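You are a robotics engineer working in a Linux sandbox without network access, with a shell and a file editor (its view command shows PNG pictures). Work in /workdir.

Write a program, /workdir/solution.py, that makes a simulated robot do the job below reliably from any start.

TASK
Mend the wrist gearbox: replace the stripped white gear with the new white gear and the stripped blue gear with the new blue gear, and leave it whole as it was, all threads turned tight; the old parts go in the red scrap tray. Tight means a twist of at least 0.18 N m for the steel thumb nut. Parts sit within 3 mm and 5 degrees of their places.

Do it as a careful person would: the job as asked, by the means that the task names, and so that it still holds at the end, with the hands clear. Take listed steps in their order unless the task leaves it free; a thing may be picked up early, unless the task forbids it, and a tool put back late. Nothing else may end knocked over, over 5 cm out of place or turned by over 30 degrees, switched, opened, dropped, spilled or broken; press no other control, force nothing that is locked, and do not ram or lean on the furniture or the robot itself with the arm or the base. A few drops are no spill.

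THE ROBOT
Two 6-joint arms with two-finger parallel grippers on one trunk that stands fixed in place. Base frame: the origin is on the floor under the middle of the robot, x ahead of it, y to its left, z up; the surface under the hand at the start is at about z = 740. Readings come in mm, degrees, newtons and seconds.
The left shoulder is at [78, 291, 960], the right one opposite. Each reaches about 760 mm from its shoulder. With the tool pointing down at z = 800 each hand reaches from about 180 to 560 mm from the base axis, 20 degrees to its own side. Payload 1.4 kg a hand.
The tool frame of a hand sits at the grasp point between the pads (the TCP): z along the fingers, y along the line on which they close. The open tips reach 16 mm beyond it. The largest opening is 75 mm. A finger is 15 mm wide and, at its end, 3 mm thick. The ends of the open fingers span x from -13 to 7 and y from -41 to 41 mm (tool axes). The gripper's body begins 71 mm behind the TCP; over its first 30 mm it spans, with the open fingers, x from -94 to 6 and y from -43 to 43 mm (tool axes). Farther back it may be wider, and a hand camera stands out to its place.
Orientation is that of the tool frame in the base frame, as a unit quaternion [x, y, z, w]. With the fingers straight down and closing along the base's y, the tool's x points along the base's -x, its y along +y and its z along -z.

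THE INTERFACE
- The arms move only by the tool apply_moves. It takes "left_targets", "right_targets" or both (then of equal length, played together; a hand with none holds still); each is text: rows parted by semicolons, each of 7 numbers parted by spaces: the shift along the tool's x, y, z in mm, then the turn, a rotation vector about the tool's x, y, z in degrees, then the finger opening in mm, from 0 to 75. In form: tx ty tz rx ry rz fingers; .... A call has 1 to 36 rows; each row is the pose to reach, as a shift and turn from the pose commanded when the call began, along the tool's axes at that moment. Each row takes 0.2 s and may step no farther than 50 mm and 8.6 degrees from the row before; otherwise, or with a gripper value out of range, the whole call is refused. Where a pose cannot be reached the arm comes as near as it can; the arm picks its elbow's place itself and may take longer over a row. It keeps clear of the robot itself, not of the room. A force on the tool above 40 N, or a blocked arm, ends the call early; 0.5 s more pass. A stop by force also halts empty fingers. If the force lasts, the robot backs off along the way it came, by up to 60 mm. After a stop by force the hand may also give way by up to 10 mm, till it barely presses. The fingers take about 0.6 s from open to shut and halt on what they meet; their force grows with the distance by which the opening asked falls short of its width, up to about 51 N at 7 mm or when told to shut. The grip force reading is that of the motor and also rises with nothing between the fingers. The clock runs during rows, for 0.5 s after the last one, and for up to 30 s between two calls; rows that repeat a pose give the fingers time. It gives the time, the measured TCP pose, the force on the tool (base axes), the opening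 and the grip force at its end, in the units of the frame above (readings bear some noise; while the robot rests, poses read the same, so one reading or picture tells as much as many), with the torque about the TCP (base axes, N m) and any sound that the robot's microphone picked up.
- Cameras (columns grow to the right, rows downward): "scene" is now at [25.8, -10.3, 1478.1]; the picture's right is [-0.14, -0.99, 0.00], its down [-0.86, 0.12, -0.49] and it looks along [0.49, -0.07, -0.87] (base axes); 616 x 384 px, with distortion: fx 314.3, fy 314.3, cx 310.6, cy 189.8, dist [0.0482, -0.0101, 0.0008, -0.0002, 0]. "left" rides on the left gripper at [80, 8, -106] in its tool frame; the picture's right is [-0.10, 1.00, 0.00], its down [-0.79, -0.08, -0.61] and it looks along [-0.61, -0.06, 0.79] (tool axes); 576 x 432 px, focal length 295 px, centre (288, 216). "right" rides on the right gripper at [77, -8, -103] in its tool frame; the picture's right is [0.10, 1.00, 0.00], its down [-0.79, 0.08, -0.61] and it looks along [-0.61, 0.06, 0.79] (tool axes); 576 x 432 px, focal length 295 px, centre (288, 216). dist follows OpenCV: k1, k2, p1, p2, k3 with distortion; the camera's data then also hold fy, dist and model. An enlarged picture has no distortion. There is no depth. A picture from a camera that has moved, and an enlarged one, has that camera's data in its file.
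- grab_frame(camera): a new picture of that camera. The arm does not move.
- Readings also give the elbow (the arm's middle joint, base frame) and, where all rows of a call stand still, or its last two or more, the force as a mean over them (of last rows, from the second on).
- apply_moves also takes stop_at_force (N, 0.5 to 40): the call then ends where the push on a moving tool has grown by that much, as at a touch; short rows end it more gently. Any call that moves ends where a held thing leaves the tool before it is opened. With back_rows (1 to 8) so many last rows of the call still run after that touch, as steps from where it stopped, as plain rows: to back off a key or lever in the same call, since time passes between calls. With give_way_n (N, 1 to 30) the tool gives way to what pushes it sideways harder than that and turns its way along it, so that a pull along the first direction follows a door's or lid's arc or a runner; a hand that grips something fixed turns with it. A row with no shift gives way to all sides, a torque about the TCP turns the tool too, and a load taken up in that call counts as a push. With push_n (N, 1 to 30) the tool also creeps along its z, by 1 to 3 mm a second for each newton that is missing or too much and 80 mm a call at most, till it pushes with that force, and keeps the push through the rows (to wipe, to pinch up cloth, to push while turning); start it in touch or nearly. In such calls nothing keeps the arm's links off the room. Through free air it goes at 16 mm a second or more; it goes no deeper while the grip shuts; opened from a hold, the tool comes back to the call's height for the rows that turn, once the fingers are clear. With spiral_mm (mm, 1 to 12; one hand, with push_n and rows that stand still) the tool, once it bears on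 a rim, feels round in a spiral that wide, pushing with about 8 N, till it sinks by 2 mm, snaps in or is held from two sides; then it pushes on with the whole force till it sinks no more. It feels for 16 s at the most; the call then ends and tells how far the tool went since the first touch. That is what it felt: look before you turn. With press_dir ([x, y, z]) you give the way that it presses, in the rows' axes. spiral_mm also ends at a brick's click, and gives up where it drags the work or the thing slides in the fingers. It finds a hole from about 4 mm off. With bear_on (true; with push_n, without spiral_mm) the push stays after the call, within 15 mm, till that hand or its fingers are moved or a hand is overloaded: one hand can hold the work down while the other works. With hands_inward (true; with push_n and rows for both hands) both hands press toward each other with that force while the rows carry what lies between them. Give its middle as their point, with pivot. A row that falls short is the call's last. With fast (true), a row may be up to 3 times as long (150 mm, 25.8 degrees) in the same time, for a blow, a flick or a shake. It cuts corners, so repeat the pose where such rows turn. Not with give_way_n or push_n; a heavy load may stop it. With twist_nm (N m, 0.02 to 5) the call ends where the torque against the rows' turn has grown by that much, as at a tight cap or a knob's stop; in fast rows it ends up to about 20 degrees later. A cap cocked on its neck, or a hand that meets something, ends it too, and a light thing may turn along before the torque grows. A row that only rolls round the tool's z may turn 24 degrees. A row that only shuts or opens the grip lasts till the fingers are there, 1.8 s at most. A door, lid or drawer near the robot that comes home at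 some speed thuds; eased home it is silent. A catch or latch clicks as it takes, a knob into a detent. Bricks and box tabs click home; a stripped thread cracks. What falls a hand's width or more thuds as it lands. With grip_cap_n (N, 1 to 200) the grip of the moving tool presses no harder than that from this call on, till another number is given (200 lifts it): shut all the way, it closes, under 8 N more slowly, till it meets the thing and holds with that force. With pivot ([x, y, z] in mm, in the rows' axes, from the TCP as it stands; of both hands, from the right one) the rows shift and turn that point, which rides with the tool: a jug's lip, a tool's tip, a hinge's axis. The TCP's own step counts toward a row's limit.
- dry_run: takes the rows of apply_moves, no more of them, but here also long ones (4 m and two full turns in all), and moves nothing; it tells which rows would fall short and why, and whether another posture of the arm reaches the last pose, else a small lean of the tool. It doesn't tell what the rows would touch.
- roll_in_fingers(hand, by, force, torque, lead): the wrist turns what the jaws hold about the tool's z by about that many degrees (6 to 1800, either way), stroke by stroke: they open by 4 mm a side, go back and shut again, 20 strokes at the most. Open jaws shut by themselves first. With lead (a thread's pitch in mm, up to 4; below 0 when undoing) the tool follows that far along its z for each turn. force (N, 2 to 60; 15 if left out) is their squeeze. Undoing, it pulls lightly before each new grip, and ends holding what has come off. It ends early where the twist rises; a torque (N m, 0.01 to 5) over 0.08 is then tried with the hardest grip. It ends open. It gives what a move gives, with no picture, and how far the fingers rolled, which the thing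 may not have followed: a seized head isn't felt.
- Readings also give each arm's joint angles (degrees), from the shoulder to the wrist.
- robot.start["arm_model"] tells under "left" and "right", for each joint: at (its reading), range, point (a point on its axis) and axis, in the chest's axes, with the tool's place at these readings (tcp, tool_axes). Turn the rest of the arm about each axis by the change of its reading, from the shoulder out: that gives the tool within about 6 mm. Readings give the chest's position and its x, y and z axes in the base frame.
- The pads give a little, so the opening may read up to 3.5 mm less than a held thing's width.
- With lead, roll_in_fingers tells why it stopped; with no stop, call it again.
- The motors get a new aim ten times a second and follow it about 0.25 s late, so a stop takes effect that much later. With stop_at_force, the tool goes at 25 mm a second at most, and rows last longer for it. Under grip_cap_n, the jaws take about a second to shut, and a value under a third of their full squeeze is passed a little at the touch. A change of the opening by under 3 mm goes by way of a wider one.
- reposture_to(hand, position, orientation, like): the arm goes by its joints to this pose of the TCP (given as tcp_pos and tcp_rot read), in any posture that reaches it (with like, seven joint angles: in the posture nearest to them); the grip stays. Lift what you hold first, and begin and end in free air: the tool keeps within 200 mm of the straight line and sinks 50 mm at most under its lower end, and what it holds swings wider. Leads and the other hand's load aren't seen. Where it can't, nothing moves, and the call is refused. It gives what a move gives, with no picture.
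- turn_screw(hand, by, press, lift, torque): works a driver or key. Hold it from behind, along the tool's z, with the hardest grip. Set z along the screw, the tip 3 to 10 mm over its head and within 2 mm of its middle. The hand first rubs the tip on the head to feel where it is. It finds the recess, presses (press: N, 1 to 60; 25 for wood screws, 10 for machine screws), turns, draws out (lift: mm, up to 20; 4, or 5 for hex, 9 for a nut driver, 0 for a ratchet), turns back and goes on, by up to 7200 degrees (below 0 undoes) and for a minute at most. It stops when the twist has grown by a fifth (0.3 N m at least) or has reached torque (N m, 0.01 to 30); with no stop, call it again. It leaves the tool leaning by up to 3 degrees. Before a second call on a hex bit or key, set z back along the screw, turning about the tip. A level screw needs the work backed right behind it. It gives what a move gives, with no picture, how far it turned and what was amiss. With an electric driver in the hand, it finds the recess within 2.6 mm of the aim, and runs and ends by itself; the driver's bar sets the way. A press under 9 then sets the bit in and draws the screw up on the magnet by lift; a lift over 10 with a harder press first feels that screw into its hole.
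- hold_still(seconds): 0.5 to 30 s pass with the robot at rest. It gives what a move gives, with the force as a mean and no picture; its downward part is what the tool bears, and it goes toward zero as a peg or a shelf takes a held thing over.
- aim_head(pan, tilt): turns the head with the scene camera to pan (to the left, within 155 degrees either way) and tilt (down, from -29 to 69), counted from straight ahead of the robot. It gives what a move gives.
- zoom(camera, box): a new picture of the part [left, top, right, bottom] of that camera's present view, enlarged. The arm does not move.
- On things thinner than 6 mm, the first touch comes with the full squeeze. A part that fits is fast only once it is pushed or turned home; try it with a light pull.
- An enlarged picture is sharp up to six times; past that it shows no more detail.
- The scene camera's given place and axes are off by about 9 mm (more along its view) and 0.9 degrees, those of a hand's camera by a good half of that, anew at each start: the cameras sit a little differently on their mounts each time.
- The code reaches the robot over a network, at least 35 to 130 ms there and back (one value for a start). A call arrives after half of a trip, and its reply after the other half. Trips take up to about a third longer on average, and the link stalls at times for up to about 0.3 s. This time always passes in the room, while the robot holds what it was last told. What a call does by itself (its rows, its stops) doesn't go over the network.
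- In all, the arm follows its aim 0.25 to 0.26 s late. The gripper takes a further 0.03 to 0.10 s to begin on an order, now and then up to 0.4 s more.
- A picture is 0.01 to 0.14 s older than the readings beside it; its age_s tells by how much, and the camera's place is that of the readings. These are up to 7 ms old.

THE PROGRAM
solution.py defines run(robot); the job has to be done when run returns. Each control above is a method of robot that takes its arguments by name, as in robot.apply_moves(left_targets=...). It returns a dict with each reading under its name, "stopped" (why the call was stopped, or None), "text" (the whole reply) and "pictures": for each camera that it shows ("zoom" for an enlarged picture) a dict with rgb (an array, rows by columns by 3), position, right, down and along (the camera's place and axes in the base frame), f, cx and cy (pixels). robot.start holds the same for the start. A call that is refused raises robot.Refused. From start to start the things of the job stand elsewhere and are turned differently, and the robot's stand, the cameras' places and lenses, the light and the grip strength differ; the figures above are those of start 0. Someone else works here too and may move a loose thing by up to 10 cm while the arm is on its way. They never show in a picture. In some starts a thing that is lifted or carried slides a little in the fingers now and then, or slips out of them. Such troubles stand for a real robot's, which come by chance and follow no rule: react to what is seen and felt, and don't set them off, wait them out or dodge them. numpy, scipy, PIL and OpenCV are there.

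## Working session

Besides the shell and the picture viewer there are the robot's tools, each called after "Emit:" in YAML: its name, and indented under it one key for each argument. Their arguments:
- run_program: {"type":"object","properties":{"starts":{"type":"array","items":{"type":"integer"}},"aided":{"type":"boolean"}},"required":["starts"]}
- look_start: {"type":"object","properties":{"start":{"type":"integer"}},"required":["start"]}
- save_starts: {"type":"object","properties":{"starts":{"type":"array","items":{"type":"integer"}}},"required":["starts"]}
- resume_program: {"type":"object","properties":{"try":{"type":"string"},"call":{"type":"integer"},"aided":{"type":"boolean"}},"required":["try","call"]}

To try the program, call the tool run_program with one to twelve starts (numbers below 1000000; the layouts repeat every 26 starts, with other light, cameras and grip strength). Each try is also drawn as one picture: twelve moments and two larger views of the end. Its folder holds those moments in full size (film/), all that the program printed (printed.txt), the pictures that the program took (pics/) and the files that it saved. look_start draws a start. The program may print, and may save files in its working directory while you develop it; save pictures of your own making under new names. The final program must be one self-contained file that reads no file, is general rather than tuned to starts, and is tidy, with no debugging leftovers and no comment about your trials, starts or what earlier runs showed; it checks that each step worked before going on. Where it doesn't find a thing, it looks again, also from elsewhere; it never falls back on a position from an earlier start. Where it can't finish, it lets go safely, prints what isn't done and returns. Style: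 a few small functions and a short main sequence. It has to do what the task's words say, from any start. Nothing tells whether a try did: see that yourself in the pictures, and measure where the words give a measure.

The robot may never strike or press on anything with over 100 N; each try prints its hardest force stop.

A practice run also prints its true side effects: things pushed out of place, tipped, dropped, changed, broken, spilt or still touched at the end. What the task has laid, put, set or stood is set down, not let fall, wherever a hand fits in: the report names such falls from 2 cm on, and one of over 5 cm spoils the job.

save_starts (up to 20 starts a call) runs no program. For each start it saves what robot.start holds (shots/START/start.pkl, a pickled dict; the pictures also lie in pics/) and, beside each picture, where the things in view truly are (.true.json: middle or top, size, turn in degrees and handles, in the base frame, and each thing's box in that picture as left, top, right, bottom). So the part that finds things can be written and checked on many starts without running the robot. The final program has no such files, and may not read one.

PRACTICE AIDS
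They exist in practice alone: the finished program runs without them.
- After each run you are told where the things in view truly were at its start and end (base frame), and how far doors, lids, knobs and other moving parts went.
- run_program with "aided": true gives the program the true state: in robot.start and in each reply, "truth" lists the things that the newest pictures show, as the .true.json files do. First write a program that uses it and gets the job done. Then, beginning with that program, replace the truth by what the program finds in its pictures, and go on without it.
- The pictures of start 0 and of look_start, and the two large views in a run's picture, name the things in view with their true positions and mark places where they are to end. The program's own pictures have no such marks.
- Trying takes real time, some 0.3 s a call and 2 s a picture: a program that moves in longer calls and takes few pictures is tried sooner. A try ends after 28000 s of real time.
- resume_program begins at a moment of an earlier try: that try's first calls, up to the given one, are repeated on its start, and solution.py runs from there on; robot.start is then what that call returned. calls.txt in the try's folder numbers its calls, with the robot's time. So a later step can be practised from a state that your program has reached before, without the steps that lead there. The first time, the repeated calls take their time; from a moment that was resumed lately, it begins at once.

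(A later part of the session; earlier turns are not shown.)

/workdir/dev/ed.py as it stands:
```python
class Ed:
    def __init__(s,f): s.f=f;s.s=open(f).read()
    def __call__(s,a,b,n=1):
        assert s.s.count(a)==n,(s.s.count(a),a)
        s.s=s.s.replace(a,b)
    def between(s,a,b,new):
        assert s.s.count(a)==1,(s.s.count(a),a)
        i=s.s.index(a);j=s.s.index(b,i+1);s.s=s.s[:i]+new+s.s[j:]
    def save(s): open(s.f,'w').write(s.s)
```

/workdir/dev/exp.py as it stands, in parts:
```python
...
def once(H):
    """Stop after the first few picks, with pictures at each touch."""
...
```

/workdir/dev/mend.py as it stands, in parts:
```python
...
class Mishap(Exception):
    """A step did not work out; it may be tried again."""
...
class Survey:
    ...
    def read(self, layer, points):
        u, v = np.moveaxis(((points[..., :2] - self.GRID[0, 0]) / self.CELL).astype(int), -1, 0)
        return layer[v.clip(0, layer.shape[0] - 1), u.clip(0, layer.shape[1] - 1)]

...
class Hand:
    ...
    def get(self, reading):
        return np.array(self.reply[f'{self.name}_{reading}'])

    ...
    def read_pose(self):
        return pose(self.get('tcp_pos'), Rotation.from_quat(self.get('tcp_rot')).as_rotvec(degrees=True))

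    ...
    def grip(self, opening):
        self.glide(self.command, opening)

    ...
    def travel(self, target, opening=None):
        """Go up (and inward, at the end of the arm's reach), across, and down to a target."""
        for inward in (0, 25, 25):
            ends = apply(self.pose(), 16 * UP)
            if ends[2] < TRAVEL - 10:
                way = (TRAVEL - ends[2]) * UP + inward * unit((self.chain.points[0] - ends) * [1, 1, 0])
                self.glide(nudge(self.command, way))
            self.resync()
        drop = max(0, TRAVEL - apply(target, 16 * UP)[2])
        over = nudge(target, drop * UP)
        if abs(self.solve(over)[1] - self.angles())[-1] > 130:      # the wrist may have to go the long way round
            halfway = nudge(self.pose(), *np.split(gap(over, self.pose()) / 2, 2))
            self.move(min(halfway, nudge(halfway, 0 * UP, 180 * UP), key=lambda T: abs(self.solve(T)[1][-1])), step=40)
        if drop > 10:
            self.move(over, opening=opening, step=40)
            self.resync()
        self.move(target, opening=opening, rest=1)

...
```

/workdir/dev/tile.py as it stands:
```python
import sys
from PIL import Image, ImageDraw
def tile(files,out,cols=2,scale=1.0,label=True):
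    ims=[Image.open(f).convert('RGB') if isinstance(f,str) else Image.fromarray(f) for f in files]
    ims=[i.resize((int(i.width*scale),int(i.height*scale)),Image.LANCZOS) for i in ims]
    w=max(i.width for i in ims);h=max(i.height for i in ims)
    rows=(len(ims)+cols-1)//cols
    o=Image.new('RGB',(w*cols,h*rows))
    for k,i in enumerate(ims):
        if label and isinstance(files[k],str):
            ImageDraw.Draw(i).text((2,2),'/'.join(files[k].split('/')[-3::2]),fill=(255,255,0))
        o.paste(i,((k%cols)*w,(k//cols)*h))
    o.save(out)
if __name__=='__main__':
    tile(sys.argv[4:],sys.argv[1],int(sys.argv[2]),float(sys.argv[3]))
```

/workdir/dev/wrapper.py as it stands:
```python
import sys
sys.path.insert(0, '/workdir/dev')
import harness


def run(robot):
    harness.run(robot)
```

Emit:
run_program:
  starts: [1711,1740,1767,1801,1830,1858,1887,1916,1944,1972,2004,2032]

```text
start 1711: the program ran to its end; ended at 916 s after 486 calls; force stops 0; side effects: none; picture: runs/054_start1711/film.png
truly, at the start (base frame, mm): white gear middle [384.0, 214.0, 759.0], turned -122.0 degrees; blue gear middle [373.0, 60.0, 755.0], turned -54.0 degrees; brass gear middle [490.0, -82.0, 809.0], turned -90.0 degrees; bearing bar middle [490.0, -50.0, 824.0], turned -90.0 degrees; steel thumb nut middle [490.0, 38.0, 835.0], turned -90.0 degrees; steel thumb nut middle [490.0, -138.0, 835.0], turned -90.0 degrees; stripped white gear middle [490.0, -19.0, 800.0], turned -90.0 degrees; stripped blue gear middle [490.0, -50.0, 804.0], turned -90.0 degrees; red scrap tray top [490.0, -340.0, 744.0], turned -90.0 degrees; red scrap tray middle [490.0, -340.0, 754.0], turned -90.0 degrees; leaflet middle [694.0, -160.0, 873.0], turned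 -88.0 degrees
truly, at the end (base frame, mm): white gear middle [490.0, -19.0, 800.0], turned -80.0 degrees; blue gear middle [490.0, -50.0, 804.0], turned -107.0 degrees; brass gear middle [490.0, -82.0, 809.0], turned -106.0 degrees; bearing bar middle [490.0, -50.0, 824.0], turned -90.0 degrees; steel thumb nut middle [490.0, 38.0, 835.0], turned 53.0 degrees; steel thumb nut middle [490.0, -138.0, 835.0], turned 61.0 degrees; stripped white gear middle [490.0, -371.0, 763.0], turned -104.0 degrees; stripped blue gear middle [490.0, -311.0, 759.0], turned -107.0 degrees; red scrap tray top [490.0, -340.0, 744.0], turned -90.0 degrees; red scrap tray middle [490.0, -340.0, 754.0], turned -90.0 degrees
The left thumb nut is down on the bar and tight: 0.46 N m read.
The right thumb nut is down on the bar and tight: 0.50 N m read.
The gearbox is mended.

start 1740: the program ran to its end; ended at 1067 s after 585 calls; force stops 0; side effects: none; picture: runs/054_start1740/film.png
truly, at the start (base frame, mm): white gear middle [502.0, 131.0, 759.0], turned -155.0 degrees; blue gear middle [619.0, 343.0, 755.0], turned -173.0 degrees; brass gear middle [490.0, -82.0, 809.0], turned -90.0 degrees; bearing bar middle [490.0, -50.0, 824.0], turned -90.0 degrees; steel thumb nut middle [490.0, 38.0, 835.0], turned -90.0 degrees; steel thumb nut middle [490.0, -138.0, 835.0], turned -90.0 degrees; stripped white gear middle [490.0, -19.0, 800.0], turned -90.0 degrees; stripped blue gear middle [490.0, -50.0, 804.0], turned -90.0 degrees; red scrap tray middle [490.0, -340.0, 754.0], turned -90.0 degrees
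truly, at the end (base frame, mm): white gear middle [490.0, -19.0, 800.0], turned -152.0 degrees; blue gear middle [490.0, -50.0, 804.0], turned 177.0 degrees; brass gear middle [490.0, -82.0, 809.0], turned -103.0 degrees; bearing bar middle [490.0, -50.0, 824.0], turned -90.0 degrees; steel thumb nut middle [490.0, 38.0, 835.0], turned 44.0 degrees; steel thumb nut middle [490.0, -138.0, 835.0], turned 43.0 degrees; stripped white gear middle [490.0, -371.0, 763.0], turned -104.0 degrees; stripped blue gear middle [490.0, -311.0, 759.0], turned -108.0 degrees; red scrap tray top [490.0, -340.0, 744.0], turned -90.0 degrees; red scrap tray middle [490.0, -340.0, 754.0], turned -90.0 degrees
the bearing bar slipped out of the fingers
the right arm was stopped: stopped in row 2 (right hand): the held thing left the tool; the commanded pose is now the measured one
the brass gear slipped out of the fingers
The left thumb nut is down on the bar and tight: 0.47 N m read.
The right thumb nut is down on the bar and tight: 0.49 N m read.
The gearbox is mended.

start 1767: the program ran to its end; ended at 1291 s after 778 calls; force stops 0; side effects: none; picture: runs/054_start1767/film.png
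truly, at the start (base frame, mm): white gear middle [621.0, 284.0, 759.0], turned -72.0 degrees; blue gear middle [337.0, 60.0, 755.0], turned -159.0 degrees; brass gear middle [490.0, 18.0, 809.0], turned -90.0 degrees; bearing bar middle [490.0, 50.0, 824.0], turned -90.0 degrees; steel thumb nut middle [490.0, 138.0, 835.0], turned -90.0 degrees; steel thumb nut middle [490.0, -38.0, 835.0], turned -90.0 degrees; stripped white gear middle [490.0, 81.0, 800.0], turned -90.0 degrees; stripped blue gear middle [490.0, 50.0, 804.0], turned -90.0 degrees; red scrap tray top [490.0, -240.0, 744.0], turned -90.0 degrees; red scrap tray middle [490.0, -240.0, 754.0], turned -90.0 degrees
truly, at the end (base frame, mm): white gear middle [490.0, 81.0, 800.0], turned -76.0 degrees; blue gear middle [490.0, 50.0, 804.0], turned -87.0 degrees; brass gear middle [490.0, 18.0, 809.0], turned -89.0 degrees; bearing bar middle [491.0, 50.0, 824.0], turned -90.0 degrees; steel thumb nut middle [490.0, 138.0, 835.0], turned 34.0 degrees; steel thumb nut middle [490.0, -38.0, 835.0], turned 138.0 degrees; stripped white gear middle [493.0, -269.0, 763.0], turned -113.0 degrees; stripped blue gear middle [492.0, -212.0, 759.0], turned -90.0 degrees; red scrap tray top [490.0, -240.0, 744.0], turned -90.0 degrees; red scrap tray middle [490.0, -240.0, 754.0], turned -90.0 degrees
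the new white gear does not find its pin
the left thumb nut is not where it was
The left thumb nut is down on the bar and tight: 0.47 N m read.
The right thumb nut is down on the bar and tight: 0.47 N m read.
The gearbox is mended.

start 1801: the program ran to its end; ended at 977 s after 518 calls; force stops 0; side effects: none; picture: runs/054_start1801/film.png
truly, at the start (base frame, mm): white gear middle [461.0, 103.0, 759.0], turned 62.0 degrees; blue gear middle [462.0, 319.0, 755.0], turned 37.0 degrees; brass gear middle [490.0, -132.0, 809.0], turned -90.0 degrees; bearing bar middle [490.0, -100.0, 824.0], turned -90.0 degrees; steel thumb nut middle [490.0, -12.0, 835.0], turned -90.0 degrees; steel thumb nut middle [490.0, -188.0, 835.0], turned -90.0 degrees; stripped white gear middle [490.0, -69.0, 800.0], turned -90.0 degrees; stripped blue gear middle [490.0, -100.0, 804.0], turned -90.0 degrees; red scrap tray top [490.0, -390.0, 744.0], turned -90.0 degrees; red scrap tray middle [490.0, -390.0, 754.0], turned -90.0 degrees
truly, at the end (base frame, mm): white gear middle [490.0, -69.0, 800.0], turned 40.0 degrees; blue gear middle [490.0, -100.0, 804.0], turned 5.0 degrees; brass gear middle [490.0, -132.0, 809.0], turned -92.0 degrees; bearing bar middle [490.0, -100.0, 824.0], turned -90.0 degrees; steel thumb nut middle [490.0, -12.0, 835.0], turned 38.0 degrees; steel thumb nut middle [490.0, -188.0, 835.0], turned 54.0 degrees; stripped white gear middle [491.0, -422.0, 763.0], turned -119.0 degrees; stripped blue gear middle [489.0, -361.0, 759.0], turned -108.0 degrees; red scrap tray top [490.0, -390.0, 744.0], turned -90.0 degrees; red scrap tray middle [490.0, -390.0, 754.0], turned -90.0 degrees
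the brass gear is not where it was
The left thumb nut is down on the bar and tight: 0.46 N m read.
The right thumb nut is down on the bar and tight: 0.48 N m read.
The gearbox is mended.

start 1830: the program ran to its end; ended at 1054 s after 567 calls; force stops 0; side effects: none; picture: runs/054_start1830/film.png
truly, at the start (base frame, mm): white gear middle [578.0, 236.0, 759.0], turned 122.0 degrees; blue gear middle [484.0, 146.0, 755.0], turned -49.0 degrees; brass gear middle [490.0, -82.0, 809.0], turned -90.0 degrees; bearing bar middle [490.0, -50.0, 824.0], turned -90.0 degrees; steel thumb nut middle [490.0, 38.0, 835.0], turned -90.0 degrees; steel thumb nut middle [490.0, -138.0, 835.0], turned -90.0 degrees; stripped white gear middle [490.0, -19.0, 800.0], turned -90.0 degrees; stripped blue gear middle [490.0, -50.0, 804.0], turned -90.0 degrees; red scrap tray top [490.0, -340.0, 744.0], turned -90.0 degrees; red scrap tray middle [490.0, -340.0, 754.0], turned -90.0 degrees
truly, at the end (base frame, mm): white gear middle [490.0, -19.0, 800.0], turned 91.0 degrees; blue gear middle [490.0, -50.0, 804.0], turned -28.0 degrees; brass gear middle [490.0, -82.0, 809.0], turned 112.0 degrees; bearing bar middle [490.0, -51.0, 824.0], turned -90.0 degrees; steel thumb nut middle [490.0, 38.0, 835.0], turned 67.0 degrees; steel thumb nut middle [490.0, -138.0, 835.0], turned 38.0 degrees; stripped white gear middle [490.0, -372.0, 763.0], turned -104.0 degrees; stripped blue gear middle [489.0, -310.0, 759.0], turned -109.0 degrees; red scrap tray top [490.0, -340.0, 744.0], turned -90.0 degrees; red scrap tray middle [490.0, -340.0, 754.0], turned -90.0 degrees
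the brass gear does not come off
the brass gear slipped out of the fingers
the right arm was stopped: stopped in row 2 (right hand): the held thing left the tool; the commanded pose is now the measured one
the new white gear is not where it was
the new white gear has not gone home
The left thumb nut is down on the bar and tight: 0.45 N m read.
The right thumb nut is down on the bar and tight: 0.48 N m read.
The gearbox is mended.

start 1858: the program ran to its end; ended at 905 s after 498 calls; force stops 0; side effects: none; picture: runs/054_start1858/film.png
truly, at the start (base frame, mm): white gear middle [477.0, 317.0, 759.0], turned 132.0 degrees; blue gear middle [629.0, 299.0, 755.0], turned -179.0 degrees; brass gear middle [490.0, -82.0, 809.0], turned -90.0 degrees; bearing bar middle [490.0, -50.0, 824.0], turned -90.0 degrees; steel thumb nut middle [490.0, 38.0, 835.0], turned -90.0 degrees; steel thumb nut middle [490.0, -138.0, 835.0], turned -90.0 degrees; stripped white gear middle [490.0, -19.0, 800.0], turned -90.0 degrees; stripped blue gear middle [490.0, -50.0, 804.0], turned -90.0 degrees; red scrap tray top [490.0, -340.0, 744.0], turned -90.0 degrees; red scrap tray middle [490.0, -340.0, 754.0], turned -90.0 degrees
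truly, at the end (base frame, mm): white gear middle [490.0, -18.0, 800.0], turned 114.0 degrees; blue gear middle [490.0, -50.0, 804.0], turned 174.0 degrees; brass gear middle [490.0, -82.0, 809.0], turned -89.0 degrees; bearing bar middle [490.0, -50.0, 824.0], turned -90.0 degrees; steel thumb nut middle [490.0, 38.0, 835.0], turned 50.0 degrees; steel thumb nut middle [490.0, -138.0, 835.0], turned 60.0 degrees; stripped white gear middle [488.0, -370.0, 763.0], turned -103.0 degrees; stripped blue gear middle [490.0, -311.0, 759.0], turned -108.0 degrees; red scrap tray top [490.0, -340.0, 744.0], turned -90.0 degrees; red scrap tray middle [490.0, -340.0, 754.0], turned -90.0 degrees
The left thumb nut is down on the bar and tight: 0.46 N m read.
The right thumb nut is down on the bar and tight: 0.48 N m read.
The gearbox is mended.

start 1887: the program ran to its end; ended at 963 s after 513 calls; force stops 0; side effects: none; picture: runs/054_start1887/film.png
truly, at the start (base frame, mm): white gear middle [409.0, 283.0, 759.0], turned 119.0 degrees; blue gear middle [516.0, 424.0, 755.0], turned -116.0 degrees; brass gear middle [490.0, 18.0, 809.0], turned -90.0 degrees; bearing bar middle [490.0, 50.0, 824.0], turned -90.0 degrees; steel thumb nut middle [490.0, 138.0, 835.0], turned -90.0 degrees; steel thumb nut middle [490.0, -38.0, 835.0], turned -90.0 degrees; stripped white gear middle [490.0, 81.0, 800.0], turned -90.0 degrees; stripped blue gear middle [490.0, 50.0, 804.0], turned -90.0 degrees; red scrap tray top [490.0, -240.0, 744.0], turned -90.0 degrees; red scrap tray middle [490.0, -240.0, 754.0], turned -90.0 degrees; leaflet middle [697.0, 86.0, 873.0], turned -84.0 degrees
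truly, at the end (base frame, mm): white gear middle [490.0, 82.0, 800.0], turned 92.0 degrees; blue gear middle [490.0, 50.0, 804.0], turned -126.0 degrees; brass gear middle [490.0, 19.0, 809.0], turned -89.0 degrees; bearing bar middle [490.0, 50.0, 824.0], turned -90.0 degrees; steel thumb nut middle [490.0, 138.0, 835.0], turned 45.0 degrees; steel thumb nut middle [490.0, -38.0, 835.0], turned 60.0 degrees; stripped white gear middle [490.0, -272.0, 763.0], turned -127.0 degrees; stripped blue gear middle [490.0, -210.0, 759.0], turned -87.0 degrees; red scrap tray top [490.0, -240.0, 744.0], turned -90.0 degrees; red scrap tray middle [490.0, -240.0, 754.0], turned -90.0 degrees
the bearing bar is not where it was
The left thumb nut is down on the bar and tight: 0.52 N m read.
The right thumb nut is down on the bar and tight: 0.47 N m read.
The gearbox is mended.

start 1916: the program ran to its end; ended at 921 s after 499 calls; force stops 0; side effects: none; picture: runs/054_start1916/film.png
truly, at the start (base frame, mm): white gear middle [452.0, 104.0, 759.0], turned 108.0 degrees; blue gear middle [575.0, 241.0, 755.0], turned -177.0 degrees; brass gear middle [490.0, -182.0, 809.0], turned -90.0 degrees; bearing bar middle [490.0, -150.0, 824.0], turned -90.0 degrees; steel thumb nut middle [490.0, -62.0, 835.0], turned -90.0 degrees; steel thumb nut middle [490.0, -238.0, 835.0], turned -90.0 degrees; stripped white gear middle [490.0, -119.0, 800.0], turned -90.0 degrees; stripped blue gear middle [490.0, -150.0, 804.0], turned -90.0 degrees; red scrap tray top [490.0, -440.0, 744.0], turned -90.0 degrees; red scrap tray middle [490.0, -440.0, 754.0], turned -90.0 degrees; leaflet middle [700.0, -188.0, 873.0], turned -80.0 degrees
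truly, at the end (base frame, mm): white gear middle [490.0, -119.0, 800.0], turned 77.0 degrees; blue gear middle [490.0, -150.0, 804.0], turned 166.0 degrees; brass gear middle [490.0, -182.0, 809.0], turned -120.0 degrees; bearing bar middle [490.0, -150.0, 824.0], turned -90.0 degrees; steel thumb nut middle [490.0, -62.0, 835.0], turned 45.0 degrees; steel thumb nut middle [490.0, -238.0, 835.0], turned 47.0 degrees; stripped white gear middle [489.0, -485.0, 763.0], turned -119.0 degrees; stripped blue gear middle [491.0, -415.0, 759.0], turned -109.0 degrees; red scrap tray top [490.0, -440.0, 744.0], turned -90.0 degrees; red scrap tray middle [490.0, -440.0, 754.0], turned -90.0 degrees
The left thumb nut is down on the bar and tight: 0.45 N m read.
The right thumb nut is down on the bar and tight: 0.54 N m read.
The gearbox is mended.

start 1944: the program ran to its end; ended at 779 s after 345 calls; force stops 1, the hardest at 40 N; side effects: none; picture: runs/054_start1944/film.png
truly, at the start (base frame, mm): white gear middle [428.0, 125.0, 759.0], turned 53.0 degrees; blue gear middle [348.0, -31.0, 755.0], turned -97.0 degrees; brass gear middle [490.0, -182.0, 809.0], turned -90.0 degrees; bearing bar middle [490.0, -150.0, 824.0], turned -90.0 degrees; steel thumb nut middle [490.0, -62.0, 835.0], turned -90.0 degrees; steel thumb nut middle [490.0, -238.0, 835.0], turned -90.0 degrees; stripped white gear middle [490.0, -119.0, 800.0], turned -90.0 degrees; stripped blue gear middle [490.0, -150.0, 804.0], turned -90.0 degrees; red scrap tray top [490.0, -440.0, 744.0], turned -90.0 degrees; red scrap tray middle [490.0, -440.0, 754.0], turned -90.0 degrees; leaflet middle [718.0, -149.0, 873.0], turned -97.0 degrees
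truly, at the end (base frame, mm): white gear middle [490.0, -119.0, 800.0], turned 29.0 degrees; blue gear middle [241.0, -454.0, 755.0], turned -173.0 degrees; brass gear middle [392.0, -164.0, 750.0], turned -98.0 degrees; bearing bar middle [320.0, -184.0, 744.0], turned -90.0 degrees; steel thumb nut middle [392.0, -83.0, 747.0], turned 80.0 degrees; steel thumb nut middle [421.0, -23.0, 747.0], turned 93.0 degrees; stripped white gear middle [491.0, -472.0, 763.0], turned -121.0 degrees; stripped blue gear middle [490.0, -410.0, 759.0], turned -110.0 degrees; red scrap tray top [490.0, -440.0, 744.0], turned -90.0 degrees; red scrap tray middle [490.0, -440.0, 754.0], turned -90.0 degrees
the right arm was stopped: stopped in row 1 (right hand): the force on the tool passed its limit at 40 N (the readings are from after the stop); the commanded pose is now the measured one
Stopped: cannot find the new blue gear within reach. Not done: fit the new blue gear; fit the brass gear; fit the bearing bar; screw the left thumb nut on; screw the right thumb nut on.

start 1972: the program ran to its end; ended at 932 s after 512 calls; force stops 0; side effects: none; picture: runs/054_start1972/film.png
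truly, at the start (base frame, mm): white gear middle [583.0, 217.0, 759.0], turned 102.0 degrees; blue gear middle [575.0, 387.0, 755.0], turned -38.0 degrees; brass gear middle [490.0, 18.0, 809.0], turned -90.0 degrees; bearing bar middle [490.0, 50.0, 824.0], turned -90.0 degrees; steel thumb nut middle [490.0, 138.0, 835.0], turned -90.0 degrees; steel thumb nut middle [490.0, -38.0, 835.0], turned -90.0 degrees; stripped white gear middle [490.0, 81.0, 800.0], turned -90.0 degrees; stripped blue gear middle [490.0, 50.0, 804.0], turned -90.0 degrees; red scrap tray top [490.0, -240.0, 744.0], turned -90.0 degrees; red scrap tray middle [490.0, -240.0, 754.0], turned -90.0 degrees
truly, at the end (base frame, mm): white gear middle [490.0, 81.0, 800.0], turned 100.0 degrees; blue gear middle [490.0, 50.0, 804.0], turned -43.0 degrees; brass gear middle [490.0, 18.0, 809.0], turned -87.0 degrees; bearing bar middle [490.0, 50.0, 824.0], turned -90.0 degrees; steel thumb nut middle [490.0, 138.0, 835.0], turned 46.0 degrees; steel thumb nut middle [490.0, -38.0, 835.0], turned 28.0 degrees; stripped white gear middle [492.0, -270.0, 763.0], turned -99.0 degrees; stripped blue gear middle [490.0, -210.0, 759.0], turned -87.0 degrees; red scrap tray top [490.0, -240.0, 744.0], turned -90.0 degrees; red scrap tray middle [490.0, -240.0, 754.0], turned -90.0 degrees
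The left thumb nut is down on the bar and tight: 0.47 N m read.
The right thumb nut is down on the bar and tight: 0.48 N m read.
The gearbox is mended.

start 2004: the program ran to its end; ended at 955 s after 520 calls; force stops 0; side effects: none; picture: runs/054_start2004/film.png
truly, at the start (base frame, mm): white gear middle [370.0, -44.0, 759.0], turned -78.0 degrees; blue gear middle [467.0, 181.0, 755.0], turned 163.0 degrees; brass gear middle [490.0, -82.0, 809.0], turned -90.0 degrees; bearing bar middle [490.0, -50.0, 824.0], turned -90.0 degrees; steel thumb nut middle [490.0, 38.0, 835.0], turned -90.0 degrees; steel thumb nut middle [490.0, -138.0, 835.0], turned -90.0 degrees; stripped white gear middle [490.0, -19.0, 800.0], turned -90.0 degrees; stripped blue gear middle [490.0, -50.0, 804.0], turned -90.0 degrees; red scrap tray top [490.0, -340.0, 744.0], turned -90.0 degrees; red scrap tray middle [490.0, -340.0, 754.0], turned -90.0 degrees
truly, at the end (base frame, mm): white gear middle [490.0, -19.0, 800.0], turned -104.0 degrees; blue gear middle [490.0, -50.0, 805.0], turned 171.0 degrees; brass gear middle [490.0, -82.0, 809.0], turned -90.0 degrees; bearing bar middle [489.0, -50.0, 824.0], turned -90.0 degrees; steel thumb nut middle [490.0, 38.0, 835.0], turned 96.0 degrees; steel thumb nut middle [490.0, -138.0, 835.0], turned 60.0 degrees; stripped white gear middle [488.0, -370.0, 763.0], turned -103.0 degrees; stripped blue gear middle [490.0, -311.0, 759.0], turned -108.0 degrees; red scrap tray top [490.0, -340.0, 744.0], turned -90.0 degrees; red scrap tray middle [490.0, -340.0, 754.0], turned -90.0 degrees
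the left thumb nut is not where it was
The left thumb nut is down on the bar and tight: 0.48 N m read.
The right thumb nut is down on the bar and tight: 0.51 N m read.
The gearbox is mended.

start 2032: the program ran to its end; ended at 890 s after 483 calls; force stops 0; side effects: none; picture: runs/054_start2032/film.png
truly, at the start (base frame, mm): white gear middle [345.0, 274.0, 759.0], turned -6.0 degrees; blue gear middle [386.0, -2.0, 755.0], turned 58.0 degrees; brass gear middle [490.0, -82.0, 809.0], turned -90.0 degrees; bearing bar middle [490.0, -50.0, 824.0], turned -90.0 degrees; steel thumb nut middle [490.0, 38.0, 835.0], turned -90.0 degrees; steel thumb nut middle [490.0, -138.0, 835.0], turned -90.0 degrees; stripped white gear middle [490.0, -19.0, 800.0], turned -90.0 degrees; stripped blue gear middle [490.0, -50.0, 804.0], turned -90.0 degrees; red scrap tray top [490.0, -340.0, 744.0], turned -90.0 degrees; red scrap tray middle [490.0, -340.0, 754.0], turned -90.0 degrees
truly, at the end (base frame, mm): white gear middle [490.0, -19.0, 800.0], turned 42.0 degrees; blue gear middle [490.0, -50.0, 804.0], turned 25.0 degrees; brass gear middle [490.0, -82.0, 809.0], turned -90.0 degrees; bearing bar middle [490.0, -50.0, 824.0], turned -90.0 degrees; steel thumb nut middle [490.0, 38.0, 835.0], turned 52.0 degrees; steel thumb nut middle [490.0, -138.0, 835.0], turned 54.0 degrees; stripped white gear middle [489.0, -370.0, 763.0], turned -103.0 degrees; stripped blue gear middle [489.0, -312.0, 759.0], turned -108.0 degrees; red scrap tray top [490.0, -340.0, 744.0], turned -90.0 degrees; red scrap tray middle [490.0, -340.0, 754.0], turned -90.0 degrees
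The left thumb nut is down on the bar and tight: 0.52 N m read.
The right thumb nut is down on the bar and tight: 0.51 N m read.
The gearbox is mended.
```

View /workdir/runs/054_start1944/film.png

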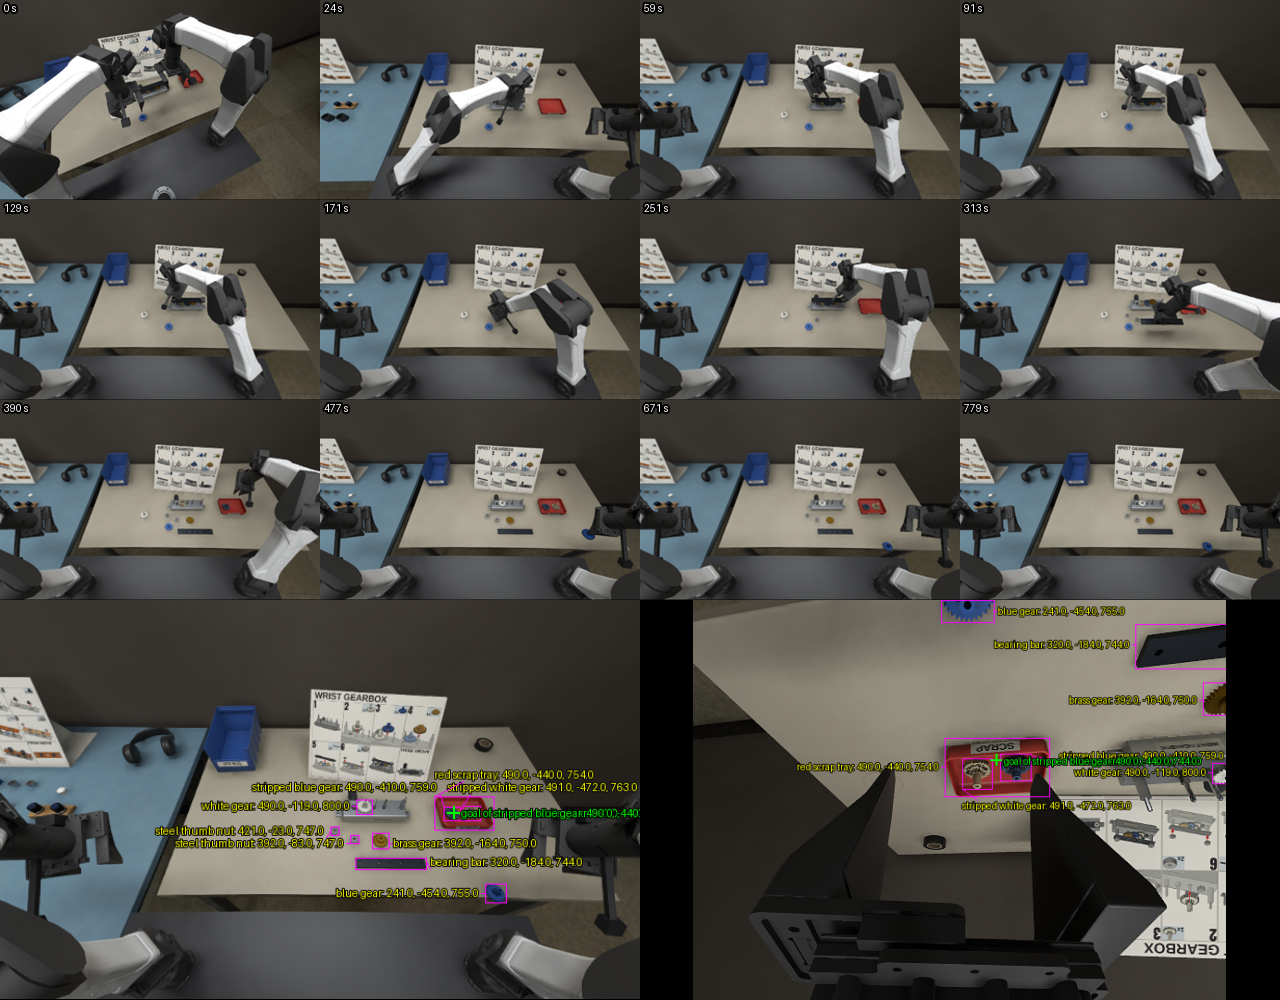

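```bash
cd /workdir; sed -n 268,345p runs/054_start1944/calls.txt | tr '\n' ';'; echo; ls runs/054_start1944/pics/*.png | xargs -n1 basename | tail -45 | tr '\n' ' '
```

```text
268 544.4 s apply_moves;269 545.5 s hold_still;270 545.5 s zoom;271 550.2 s apply_moves;272 551.3 s hold_still;273 551.4 s zoom;274 558.1 s apply_moves;275 559.1 s hold_still;276 559.2 s zoom;277 566.0 s zoom;278 574.1 s apply_moves;279 575.2 s hold_still;280 575.2 s zoom;281 581.4 s zoom;282 590.9 s apply_moves;283 591.9 s hold_still;284 592.0 s zoom;285 596.7 s apply_moves;286 597.7 s hold_still;287 597.8 s zoom;288 605.6 s zoom;289 612.8 s apply_moves;290 613.9 s hold_still;291 614.0 s zoom;292 620.1 s apply_moves;293 621.2 s hold_still;294 621.2 s zoom;295 625.4 s apply_moves;296 626.5 s hold_still;297 626.5 s zoom;298 633.1 s apply_moves;299 634.2 s hold_still;300 634.2 s zoom;301 640.5 s zoom;302 648.5 s apply_moves;303 649.5 s hold_still;304 649.5 s zoom;305 655.2 s zoom;306 662.0 s apply_moves;307 663.0 s hold_still;308 663.1 s zoom;309 670.6 s apply_moves;310 675.6 s apply_moves;311 676.6 s hold_still;312 676.7 s zoom;313 684.0 s apply_moves;314 685.0 s hold_still;315 685.1 s zoom;316 690.7 s apply_moves;317 691.7 s hold_still;318 691.8 s zoom;319 697.9 s apply_moves;320 698.9 s hold_still;321 699.0 s zoom;322 704.4 s apply_moves;323 705.4 s hold_still;324 705.5 s zoom;325 710.4 s zoom;326 718.5 s apply_moves;327 719.5 s hold_still;328 719.5 s zoom;329 727.1 s apply_moves;330 728.2 s hold_still;331 728.2 s zoom;332 733.3 s apply_moves;333 734.3 s hold_still;334 734.3 s zoom;335 740.9 s apply_moves;336 741.9 s hold_still;337 742.0 s zoom;338 748.6 s apply_moves;339 749.6 s hold_still;340 749.8 s zoom;341 757.6 s apply_moves;342 758.7 s hold_still;343 758.7 s zoom;344 766.3 s zoom;345 778.9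 s apply_moves;
284_zoom.png 292_scene.png 293_zoom.png 294_zoom.png 295_zoom.png 296_zoom.png 297_zoom.png 298_zoom.png 299_zoom.png 300_zoom.png 302_zoom.png 303_zoom.png 304_zoom.png 305_zoom.png 307_zoom.png 310_zoom.png 313_zoom.png 316_zoom.png 317_zoom.png 321_zoom.png 322_zoom.png 325_zoom.png 329_zoom.png 330_zoom.png 333_zoom.png 336_zoom.png 339_zoom.png 343_zoom.png 344_zoom.png 347_zoom.png 348_zoom.png 351_zoom.png 356_zoom.png 359_zoom.png 362_zoom.png 365_zoom.png 368_zoom.png 369_zoom.png 373_zoom.png 376_zoom.png 379_zoom.png 382_zoom.png 386_zoom.png 389_zoom.png 390_zoom.png 
```

```bash
cd /workdir; sed -n 228,268p runs/054_start1944/calls.txt | tr '\n' ';'; echo; P=runs/054_start1944/pics; ls $P/*.png | xargs -n1 basename | tail -52 | head -9 | tr '\n' ' '; cat $P/284_zoom.json; python3 dev/tile.py /tmp/a.png 2 1 $P/284_zoom.png $P/292_scene.png $P/293_zoom.png $P/299_zoom.png
```

```text
228 442.9 s zoom;229 443.2 s grab_frame;230 443.3 s zoom;231 444.5 s apply_moves;232 445.5 s apply_moves;233 446.5 s apply_moves;234 447.4 s apply_moves;235 448.4 s apply_moves;236 449.3 s apply_moves;237 453.5 s apply_moves;238 454.9 s apply_moves;239 456.2 s apply_moves;240 457.2 s hold_still;241 457.3 s zoom;242 460.5 s apply_moves;243 462.9 s apply_moves;244 464.2 s apply_moves;245 465.3 s hold_still;246 465.3 s zoom;247 466.5 s apply_moves;248 468.7 s apply_moves;249 469.6 s apply_moves;250 471.2 s apply_moves;251 471.9 s reposture_to;252 475.7 s apply_moves;253 476.8 s aim_head;254 476.8 s grab_frame;255 476.9 s zoom;256 476.9 s zoom;257 477.0 s zoom;258 478.2 s zoom;259 484.8 s zoom;260 492.8 s zoom;261 498.9 s zoom;262 504.7 s zoom;263 508.3 s zoom;264 516.8 s zoom;265 523.2 s zoom;266 532.1 s zoom;267 535.5 s zoom;268 544.4 s apply_moves;
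243_zoom.png 248_zoom.png 254_zoom.png 265_zoom.png 266_right.png 267_zoom.png 278_zoom.png 284_zoom.png 292_scene.png {"position": [316.8, -148.2, 885.2], "right": [-0.9732, 0.2301, -0.0108], "down": [0.1049, 0.4841, 0.8687], "along": [0.2051, 0.8441, -0.4953], "f": 765.8, "cx": 267.2, "cy": 491.0, "age_s": 0.039}
```

View /tmp/a.png

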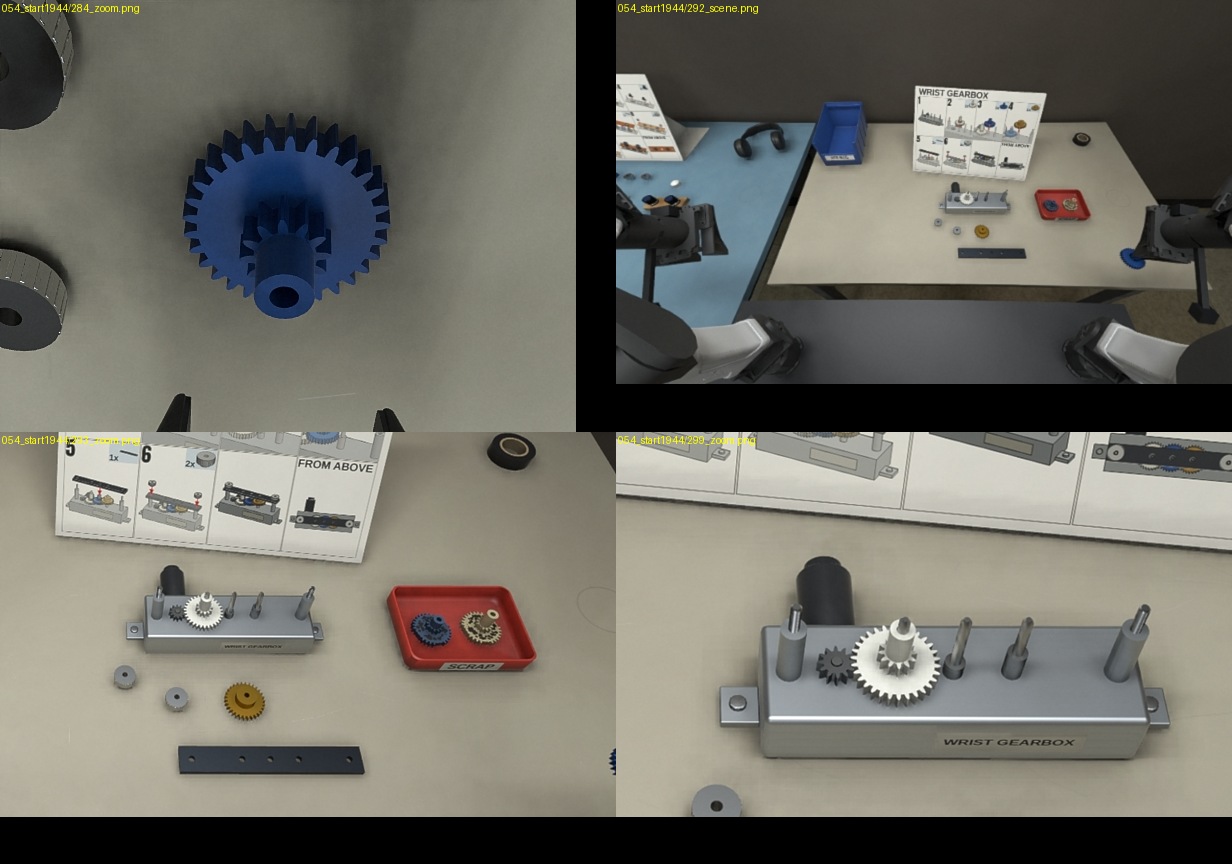

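```bash
cd /workdir; cat > /tmp/e.py <<'E'
from ed import Ed
rep=Ed('/workdir/dev/mend.py')
rep('''        """Go up (and inward, at the end of the arm's reach), across, and down to a target."""
''','''        """Go up (and inward, at the end of the arm's reach), across, and down to a target."""
        if self.opening == 0 and self.get('opening') > 3 and not self.part:     # a mishap has left it shut on something
            self.grip(self.get('opening') + 13)
''')
rep.save()
E
PYTHONPATH=dev python3 /tmp/e.py; awk 'length>120' dev/mend.py
cat >> dev/exp.py <<'E'


def jolt(H):
    """The first closing of the fingers on a loose part ends as if stopped."""
    once(H);f=mend.take;n=[0]
    def g(hand,part,**k):
        n[0]+=1
        if n[0]==1:
            hand.grip(0);hand.command,hand.in_step=hand.read_pose(),False
            raise Mishap('test stop')
        return f(hand,part,**k)
    mend.take=g
E
cp dev/wrapper.py solution.py; echo '{"rebuild":"049_start1683","call":74,"gy":-50,"step":2,"until":3,"lost":"left thumb nut","lost_at":[440,30,820],"exp":"jolt","picks":5}' > dev/cfg.json
```

```text
(no output)
```

Emit:
resume_program:
  try: "049_start1683"
  call: 74
  aided: true

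```text
start 1683: the program ran to its end; ended at 426 s after 113 calls; force stops 0; side effects: none; picture: runs/055_start1683/film.png
truly, at the start (base frame, mm): white gear middle [421.0, 277.0, 759.0], turned 98.0 degrees; blue gear middle [599.0, -116.0, 755.0], turned -165.0 degrees; brass gear middle [490.0, -82.0, 809.0], turned -90.0 degrees; bearing bar middle [490.0, -50.0, 824.0], turned -90.0 degrees; steel thumb nut middle [490.0, 38.0, 835.0], turned -90.0 degrees; steel thumb nut middle [490.0, -138.0, 835.0], turned -90.0 degrees; stripped white gear middle [490.0, -19.0, 800.0], turned -90.0 degrees; stripped blue gear middle [490.0, -50.0, 804.0], turned -90.0 degrees; red scrap tray top [490.0, -340.0, 744.0], turned -90.0 degrees; red scrap tray middle [490.0, -340.0, 754.0], turned -90.0 degrees
truly, at the end (base frame, mm): white gear middle [421.0, 277.0, 759.0], turned 98.0 degrees; blue gear middle [599.0, -116.0, 755.0], turned -165.0 degrees; brass gear middle [490.0, -82.0, 809.0], turned -90.0 degrees; bearing bar middle [490.0, -50.0, 824.0], turned -90.0 degrees; steel thumb nut middle [411.0, 0.0, 747.0], turned -123.0 degrees; steel thumb nut middle [490.0, -138.0, 835.0], turned -90.0 degrees; stripped white gear middle [490.0, -19.0, 800.0], turned -90.0 degrees; stripped blue gear middle [490.0, -50.0, 804.0], turned -90.0 degrees; red scrap tray top [490.0, -340.0, 744.0], turned -90.0 degrees; red scrap tray middle [490.0, -340.0, 754.0], turned -90.0 degrees; leaflet middle [780.0, -2.0, 873.0], turned -89.0 degrees
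131 test stop
187 done
```

```bash
cd /workdir; cp dev/mend_v9.py solution.py; d=$(ls -d runs/*start1683 | tail -1); echo $d; grep -A6 "test stop" $d/log.txt | cut -c1-130; grep -v "START" $d/log.txt | sed -n '/STEP 2/,$p' | grep "note\|plan\|PRINT\|FEEL\|look_round" | cut -c1-150
```

```text
runs/055_start1683
 131   310 PRINT test stop
 131   310 > hunt left thumb nut
 132   311   . l app 1 0 0 -0 -0 -0 -0 28  => [430.5  41.6 757.3] o 27.4 F [ 0. -0. -0.] Mz -0.03 e124 
 133   313   . l app 5 -98 -8 -100 -0 -0 -0 28  => [430.3  40.8 894.6] o 27.4 F [-0.  1. -2.] Mz -0.01 e116 
 134   314   . l rep 1   => [430.3  40.8 894.3] o 27.4 F [ 0.  0. -0.] Mz 0.02 e116 
 135   318   . l app 17 215 278 -300 -25 19 -38 28  => [236.7 458.5 945.4] o 27.4 F [1. 1. 2.] Mz -0.02 e126 
 140   319 see scene left thumb nut 0.21 [477.   45.5 829.7] lean [ 0.4 -0.9] d [-6.7  0.6 -4.3  0.4 -0.9  0. ] est-true [43.2  3.
 119   222 look_round scene left thumb nut [420.6  43. ] 18s 0.47 [436.7  51.  756.7] tip 108 est-true [2.1 3.7 1.4]
 120   222 look_round scene left thumb nut [433.9  44.6] 24s 0.42 [435.3  52.2 756. ] tip 104 est-true [1.  4.6 1.1]
 121   222 look_round scene left thumb nut [434.4  21.5] 29s 0.46 [436.5  48.7 746.2] tip 47 est-true [ 0.1  5.  -1.7]
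 122   222 look_round scene left thumb nut [431.8  45.7] 23s 0.47 [436.9  50.8 756.9] tip 109 est-true [2.2 3.6 1.4]
 123   222 look_round scene left thumb nut [446.1  44.9] 21s 0.65 [426.9  35.4 752.9] tip 89 est-true [-0.2  0.6  0. ]
 124   222 look_round scene left thumb nut [431.4  41.3] 23s 0.64 [427.   35.4 752.9] tip 89 est-true [-0.1  0.6  0. ]
 124   222 note left thumb nut loose tip 89 [([438.0, 34.0, 753.0], 90), ([490.0, -138.0, 835.0], 0)]
 124   222 plan left 1s tilt 45 head -30 slope 0.00 needed 127 width 16
 124   222 plan left 1s tilt 45 head -30 slope 0.00 needed 127 width 16
 130   309 FEEL height 0.5 ends [437.2  54.4 745.5 422.5  28.3 745.8] body low 768
 131   310 PRINT test stop
 143   319 look_round scene left thumb nut [420.6  43. ] 36s 0.65 [429.6  35.8 752.9] tip 89 est-true [-0.6  0.7  0. ]
 144   319 look_round scene left thumb nut [433.1  42.3] 23s 0.64 [429.6  35.8 752.9] tip 89 est-true [-0.6  0.7  0. ]
 144   319 note left thumb nut loose tip 89 [([440.0, 35.0, 753.0], 90), ([490.0, -138.0, 835.0], 0)]
 144   319 plan right 1s tilt 45 head 15 slope 0.00 needed 133 width 24
 144   319 plan right 1s tilt 45 head 15 slope 0.00 needed 133 width 24
 150   360 FEEL height 0.4 ends [426.5  59.1 747.6 435.9  23.4 748.1] body low 772
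 160   378 FEEL height 2.0 ends [360.6   0.3 748.5 382.2  -7.1 749.5] body low 763
 164   381 note left thumb nut loose tip 89 [([380.0, -11.0, 753.0], 90), ([490.0, -138.0, 835.0], 0)]
 164   381 plan left 3s tilt 47 head -64 slope 0.07 needed -41 width 25
 173   400 FEEL height -0.4 ends [388.2   9.4 747.6 355.2 -10.4 745. ] body low 760
 183   422 FEEL height -0.3 ends [416.7   3.3 753.5 398.5  19.6 753.6] body low 767
 187   426 note left thumb nut table tip 4 [([411.0, 0.0, 747.0], 0), ([490.0, -138.0, 835.0], 0)]
 187   426 PRINT done
```

```bash
cd /workdir && diff dev/mend.py dev/mend_v9.py; cmp solution.py dev/mend_v9.py && echo same_v9; wc -l dev/mend.py; ls dev | head -80
```

```text
753,754d752
<         if self.opening == 0 and self.get('opening') > 3 and not self.part:     # a mishap has left it shut on something
<             self.grip(self.get('opening') + 13)
same_v9
1628 dev/mend.py
P.pkl
__pycache__
armfit.py
barefit.py
base.py
boxfit.py
bundle.py
cams.py
cfg.json
dbgsurvey.py
dropdata.py
drops.py
ed.py
exp.py
fingfit.py
fit0.py
fit1.py
gearfit.py
geo.py
hand.py
harness.py
kin.py
mend.py
mend_v1.py
mend_v2.py
mend_v3.py
mend_v4.py
mend_v5.py
mend_v6.py
mend_v7.py
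mend_v8.py
mend_v9.py
model.py
nutfit.py
offhunt.py
offhunt2.py
offhunt3.py
offplan.py
offsurvey.py
ov.py
parts.py
poses.pkl
rect.py
regress.py
replay.py
slides.py
sum.py
t.png
t2.png
tile.py
vis.py
wrapper.py
wrapper_drops.py
```

```bash
cd /workdir && sed -n 735,790p dev/mend.py && cp dev/mend.py dev/mend_v10.py && cp dev/mend.py solution.py && python -c "import ast;ast.parse(open('solution.py').read());print('ok')"
```

```text
    def turn(self, point, angle, **options):
        """Turn about the upright through a point."""
        pivot = apply(self.command @ inv(self.pose()), point)
        whole = [pose(pivot, a * UP) @ pose(-pivot) @ self.command
                 for a in np.linspace(0, angle, 2 + int(abs(angle) / 7))[1:]]
        return self.play(whole + whole[-1:], [self.opening] * (len(whole) + 1), **options)

    def resync(self):
        """After a stop it is not known exactly what is commanded; command the present pose afresh."""
        if not self.in_step:
            self.command, self.in_step, self.still = self.read_pose(), True, False
            self.update(self.robot.reposture_to(
                hand=self.name, position=self.get('tcp_pos').tolist(), orientation=self.get('tcp_rot').tolist(),
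                like=self.get('joint angles').tolist()))

    def travel(self, target, opening=None):
        """Go up (and inward, at the end of the arm's reach), across, and down to a target."""
        if self.opening == 0 and self.get('opening') > 3 and not self.part:     # a mishap has left it shut on something
            self.grip(self.get('opening') + 13)
        for inward in (0, 25, 25):
            ends = apply(self.pose(), 16 * UP)
            if ends[2] < TRAVEL - 10:
                way = (TRAVEL - ends[2]) * UP + inward * unit((self.chain.points[0] - ends) * [1, 1, 0])
                self.glide(nudge(self.command, way))
            self.resync()
        drop = max(0, TRAVEL - apply(target, 16 * UP)[2])
        over = nudge(target, drop * UP)
        if abs(self.solve(over)[1] - self.angles())[-1] > 130:      # the wrist may have to go the long way round
            halfway = nudge(self.pose(), *np.split(gap(over, self.pose()) / 2, 2))
            self.move(min(halfway, nudge(halfway, 0 * UP, 180 * UP), key=lambda T: abs(self.solve(T)[1][-1])), step=40)
        if drop > 10:
            self.move(over, opening=opening, step=40)
            self.resync()
        self.move(target, opening=opening, rest=1)

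    def park(self):
        """Stand aside, out of the other arm's way and out of the head's view."""
        if not self.parked:
            self.travel(aim((240, 470 * self.side, TRAVEL + 45), 15 * self.side, 22))
            self.parked = True

    def find_mount(self):
        """Find where the camera sits, from the outline of the fingers."""
        outline = np.vstack([line(FINGER[a], FINGER[b], 1.5) for a, b in ((0, 1), (1, 2), (2, 3), (5, 6), (6, 7))]
                            + [line(FINGER[0] + [0, 0.2, 0], FINGER[0] + [0, 1, 0], 0.2)])
        view = self.camera.zoom(self.pose()[:3, 3], 50)
        view.clear[3:-3, 3:-3] = 1
        tool, score, _ = fit([view], np.vstack(fingers(self.get('opening'), outline)), self.pose(),
                             [9, 9, 9, 0.4, 0.4, 0.4])
        if score < 0.6:
            raise Mishap(f'the {self.name} camera does not make out its fingers')
        self.mount = inv(tool) @ self.pose() @ self.mount

    def correct(self, views, outline, place):
        """Update the errors (a Kalman step) from views of an outline that is known to be at place."""
ok
```

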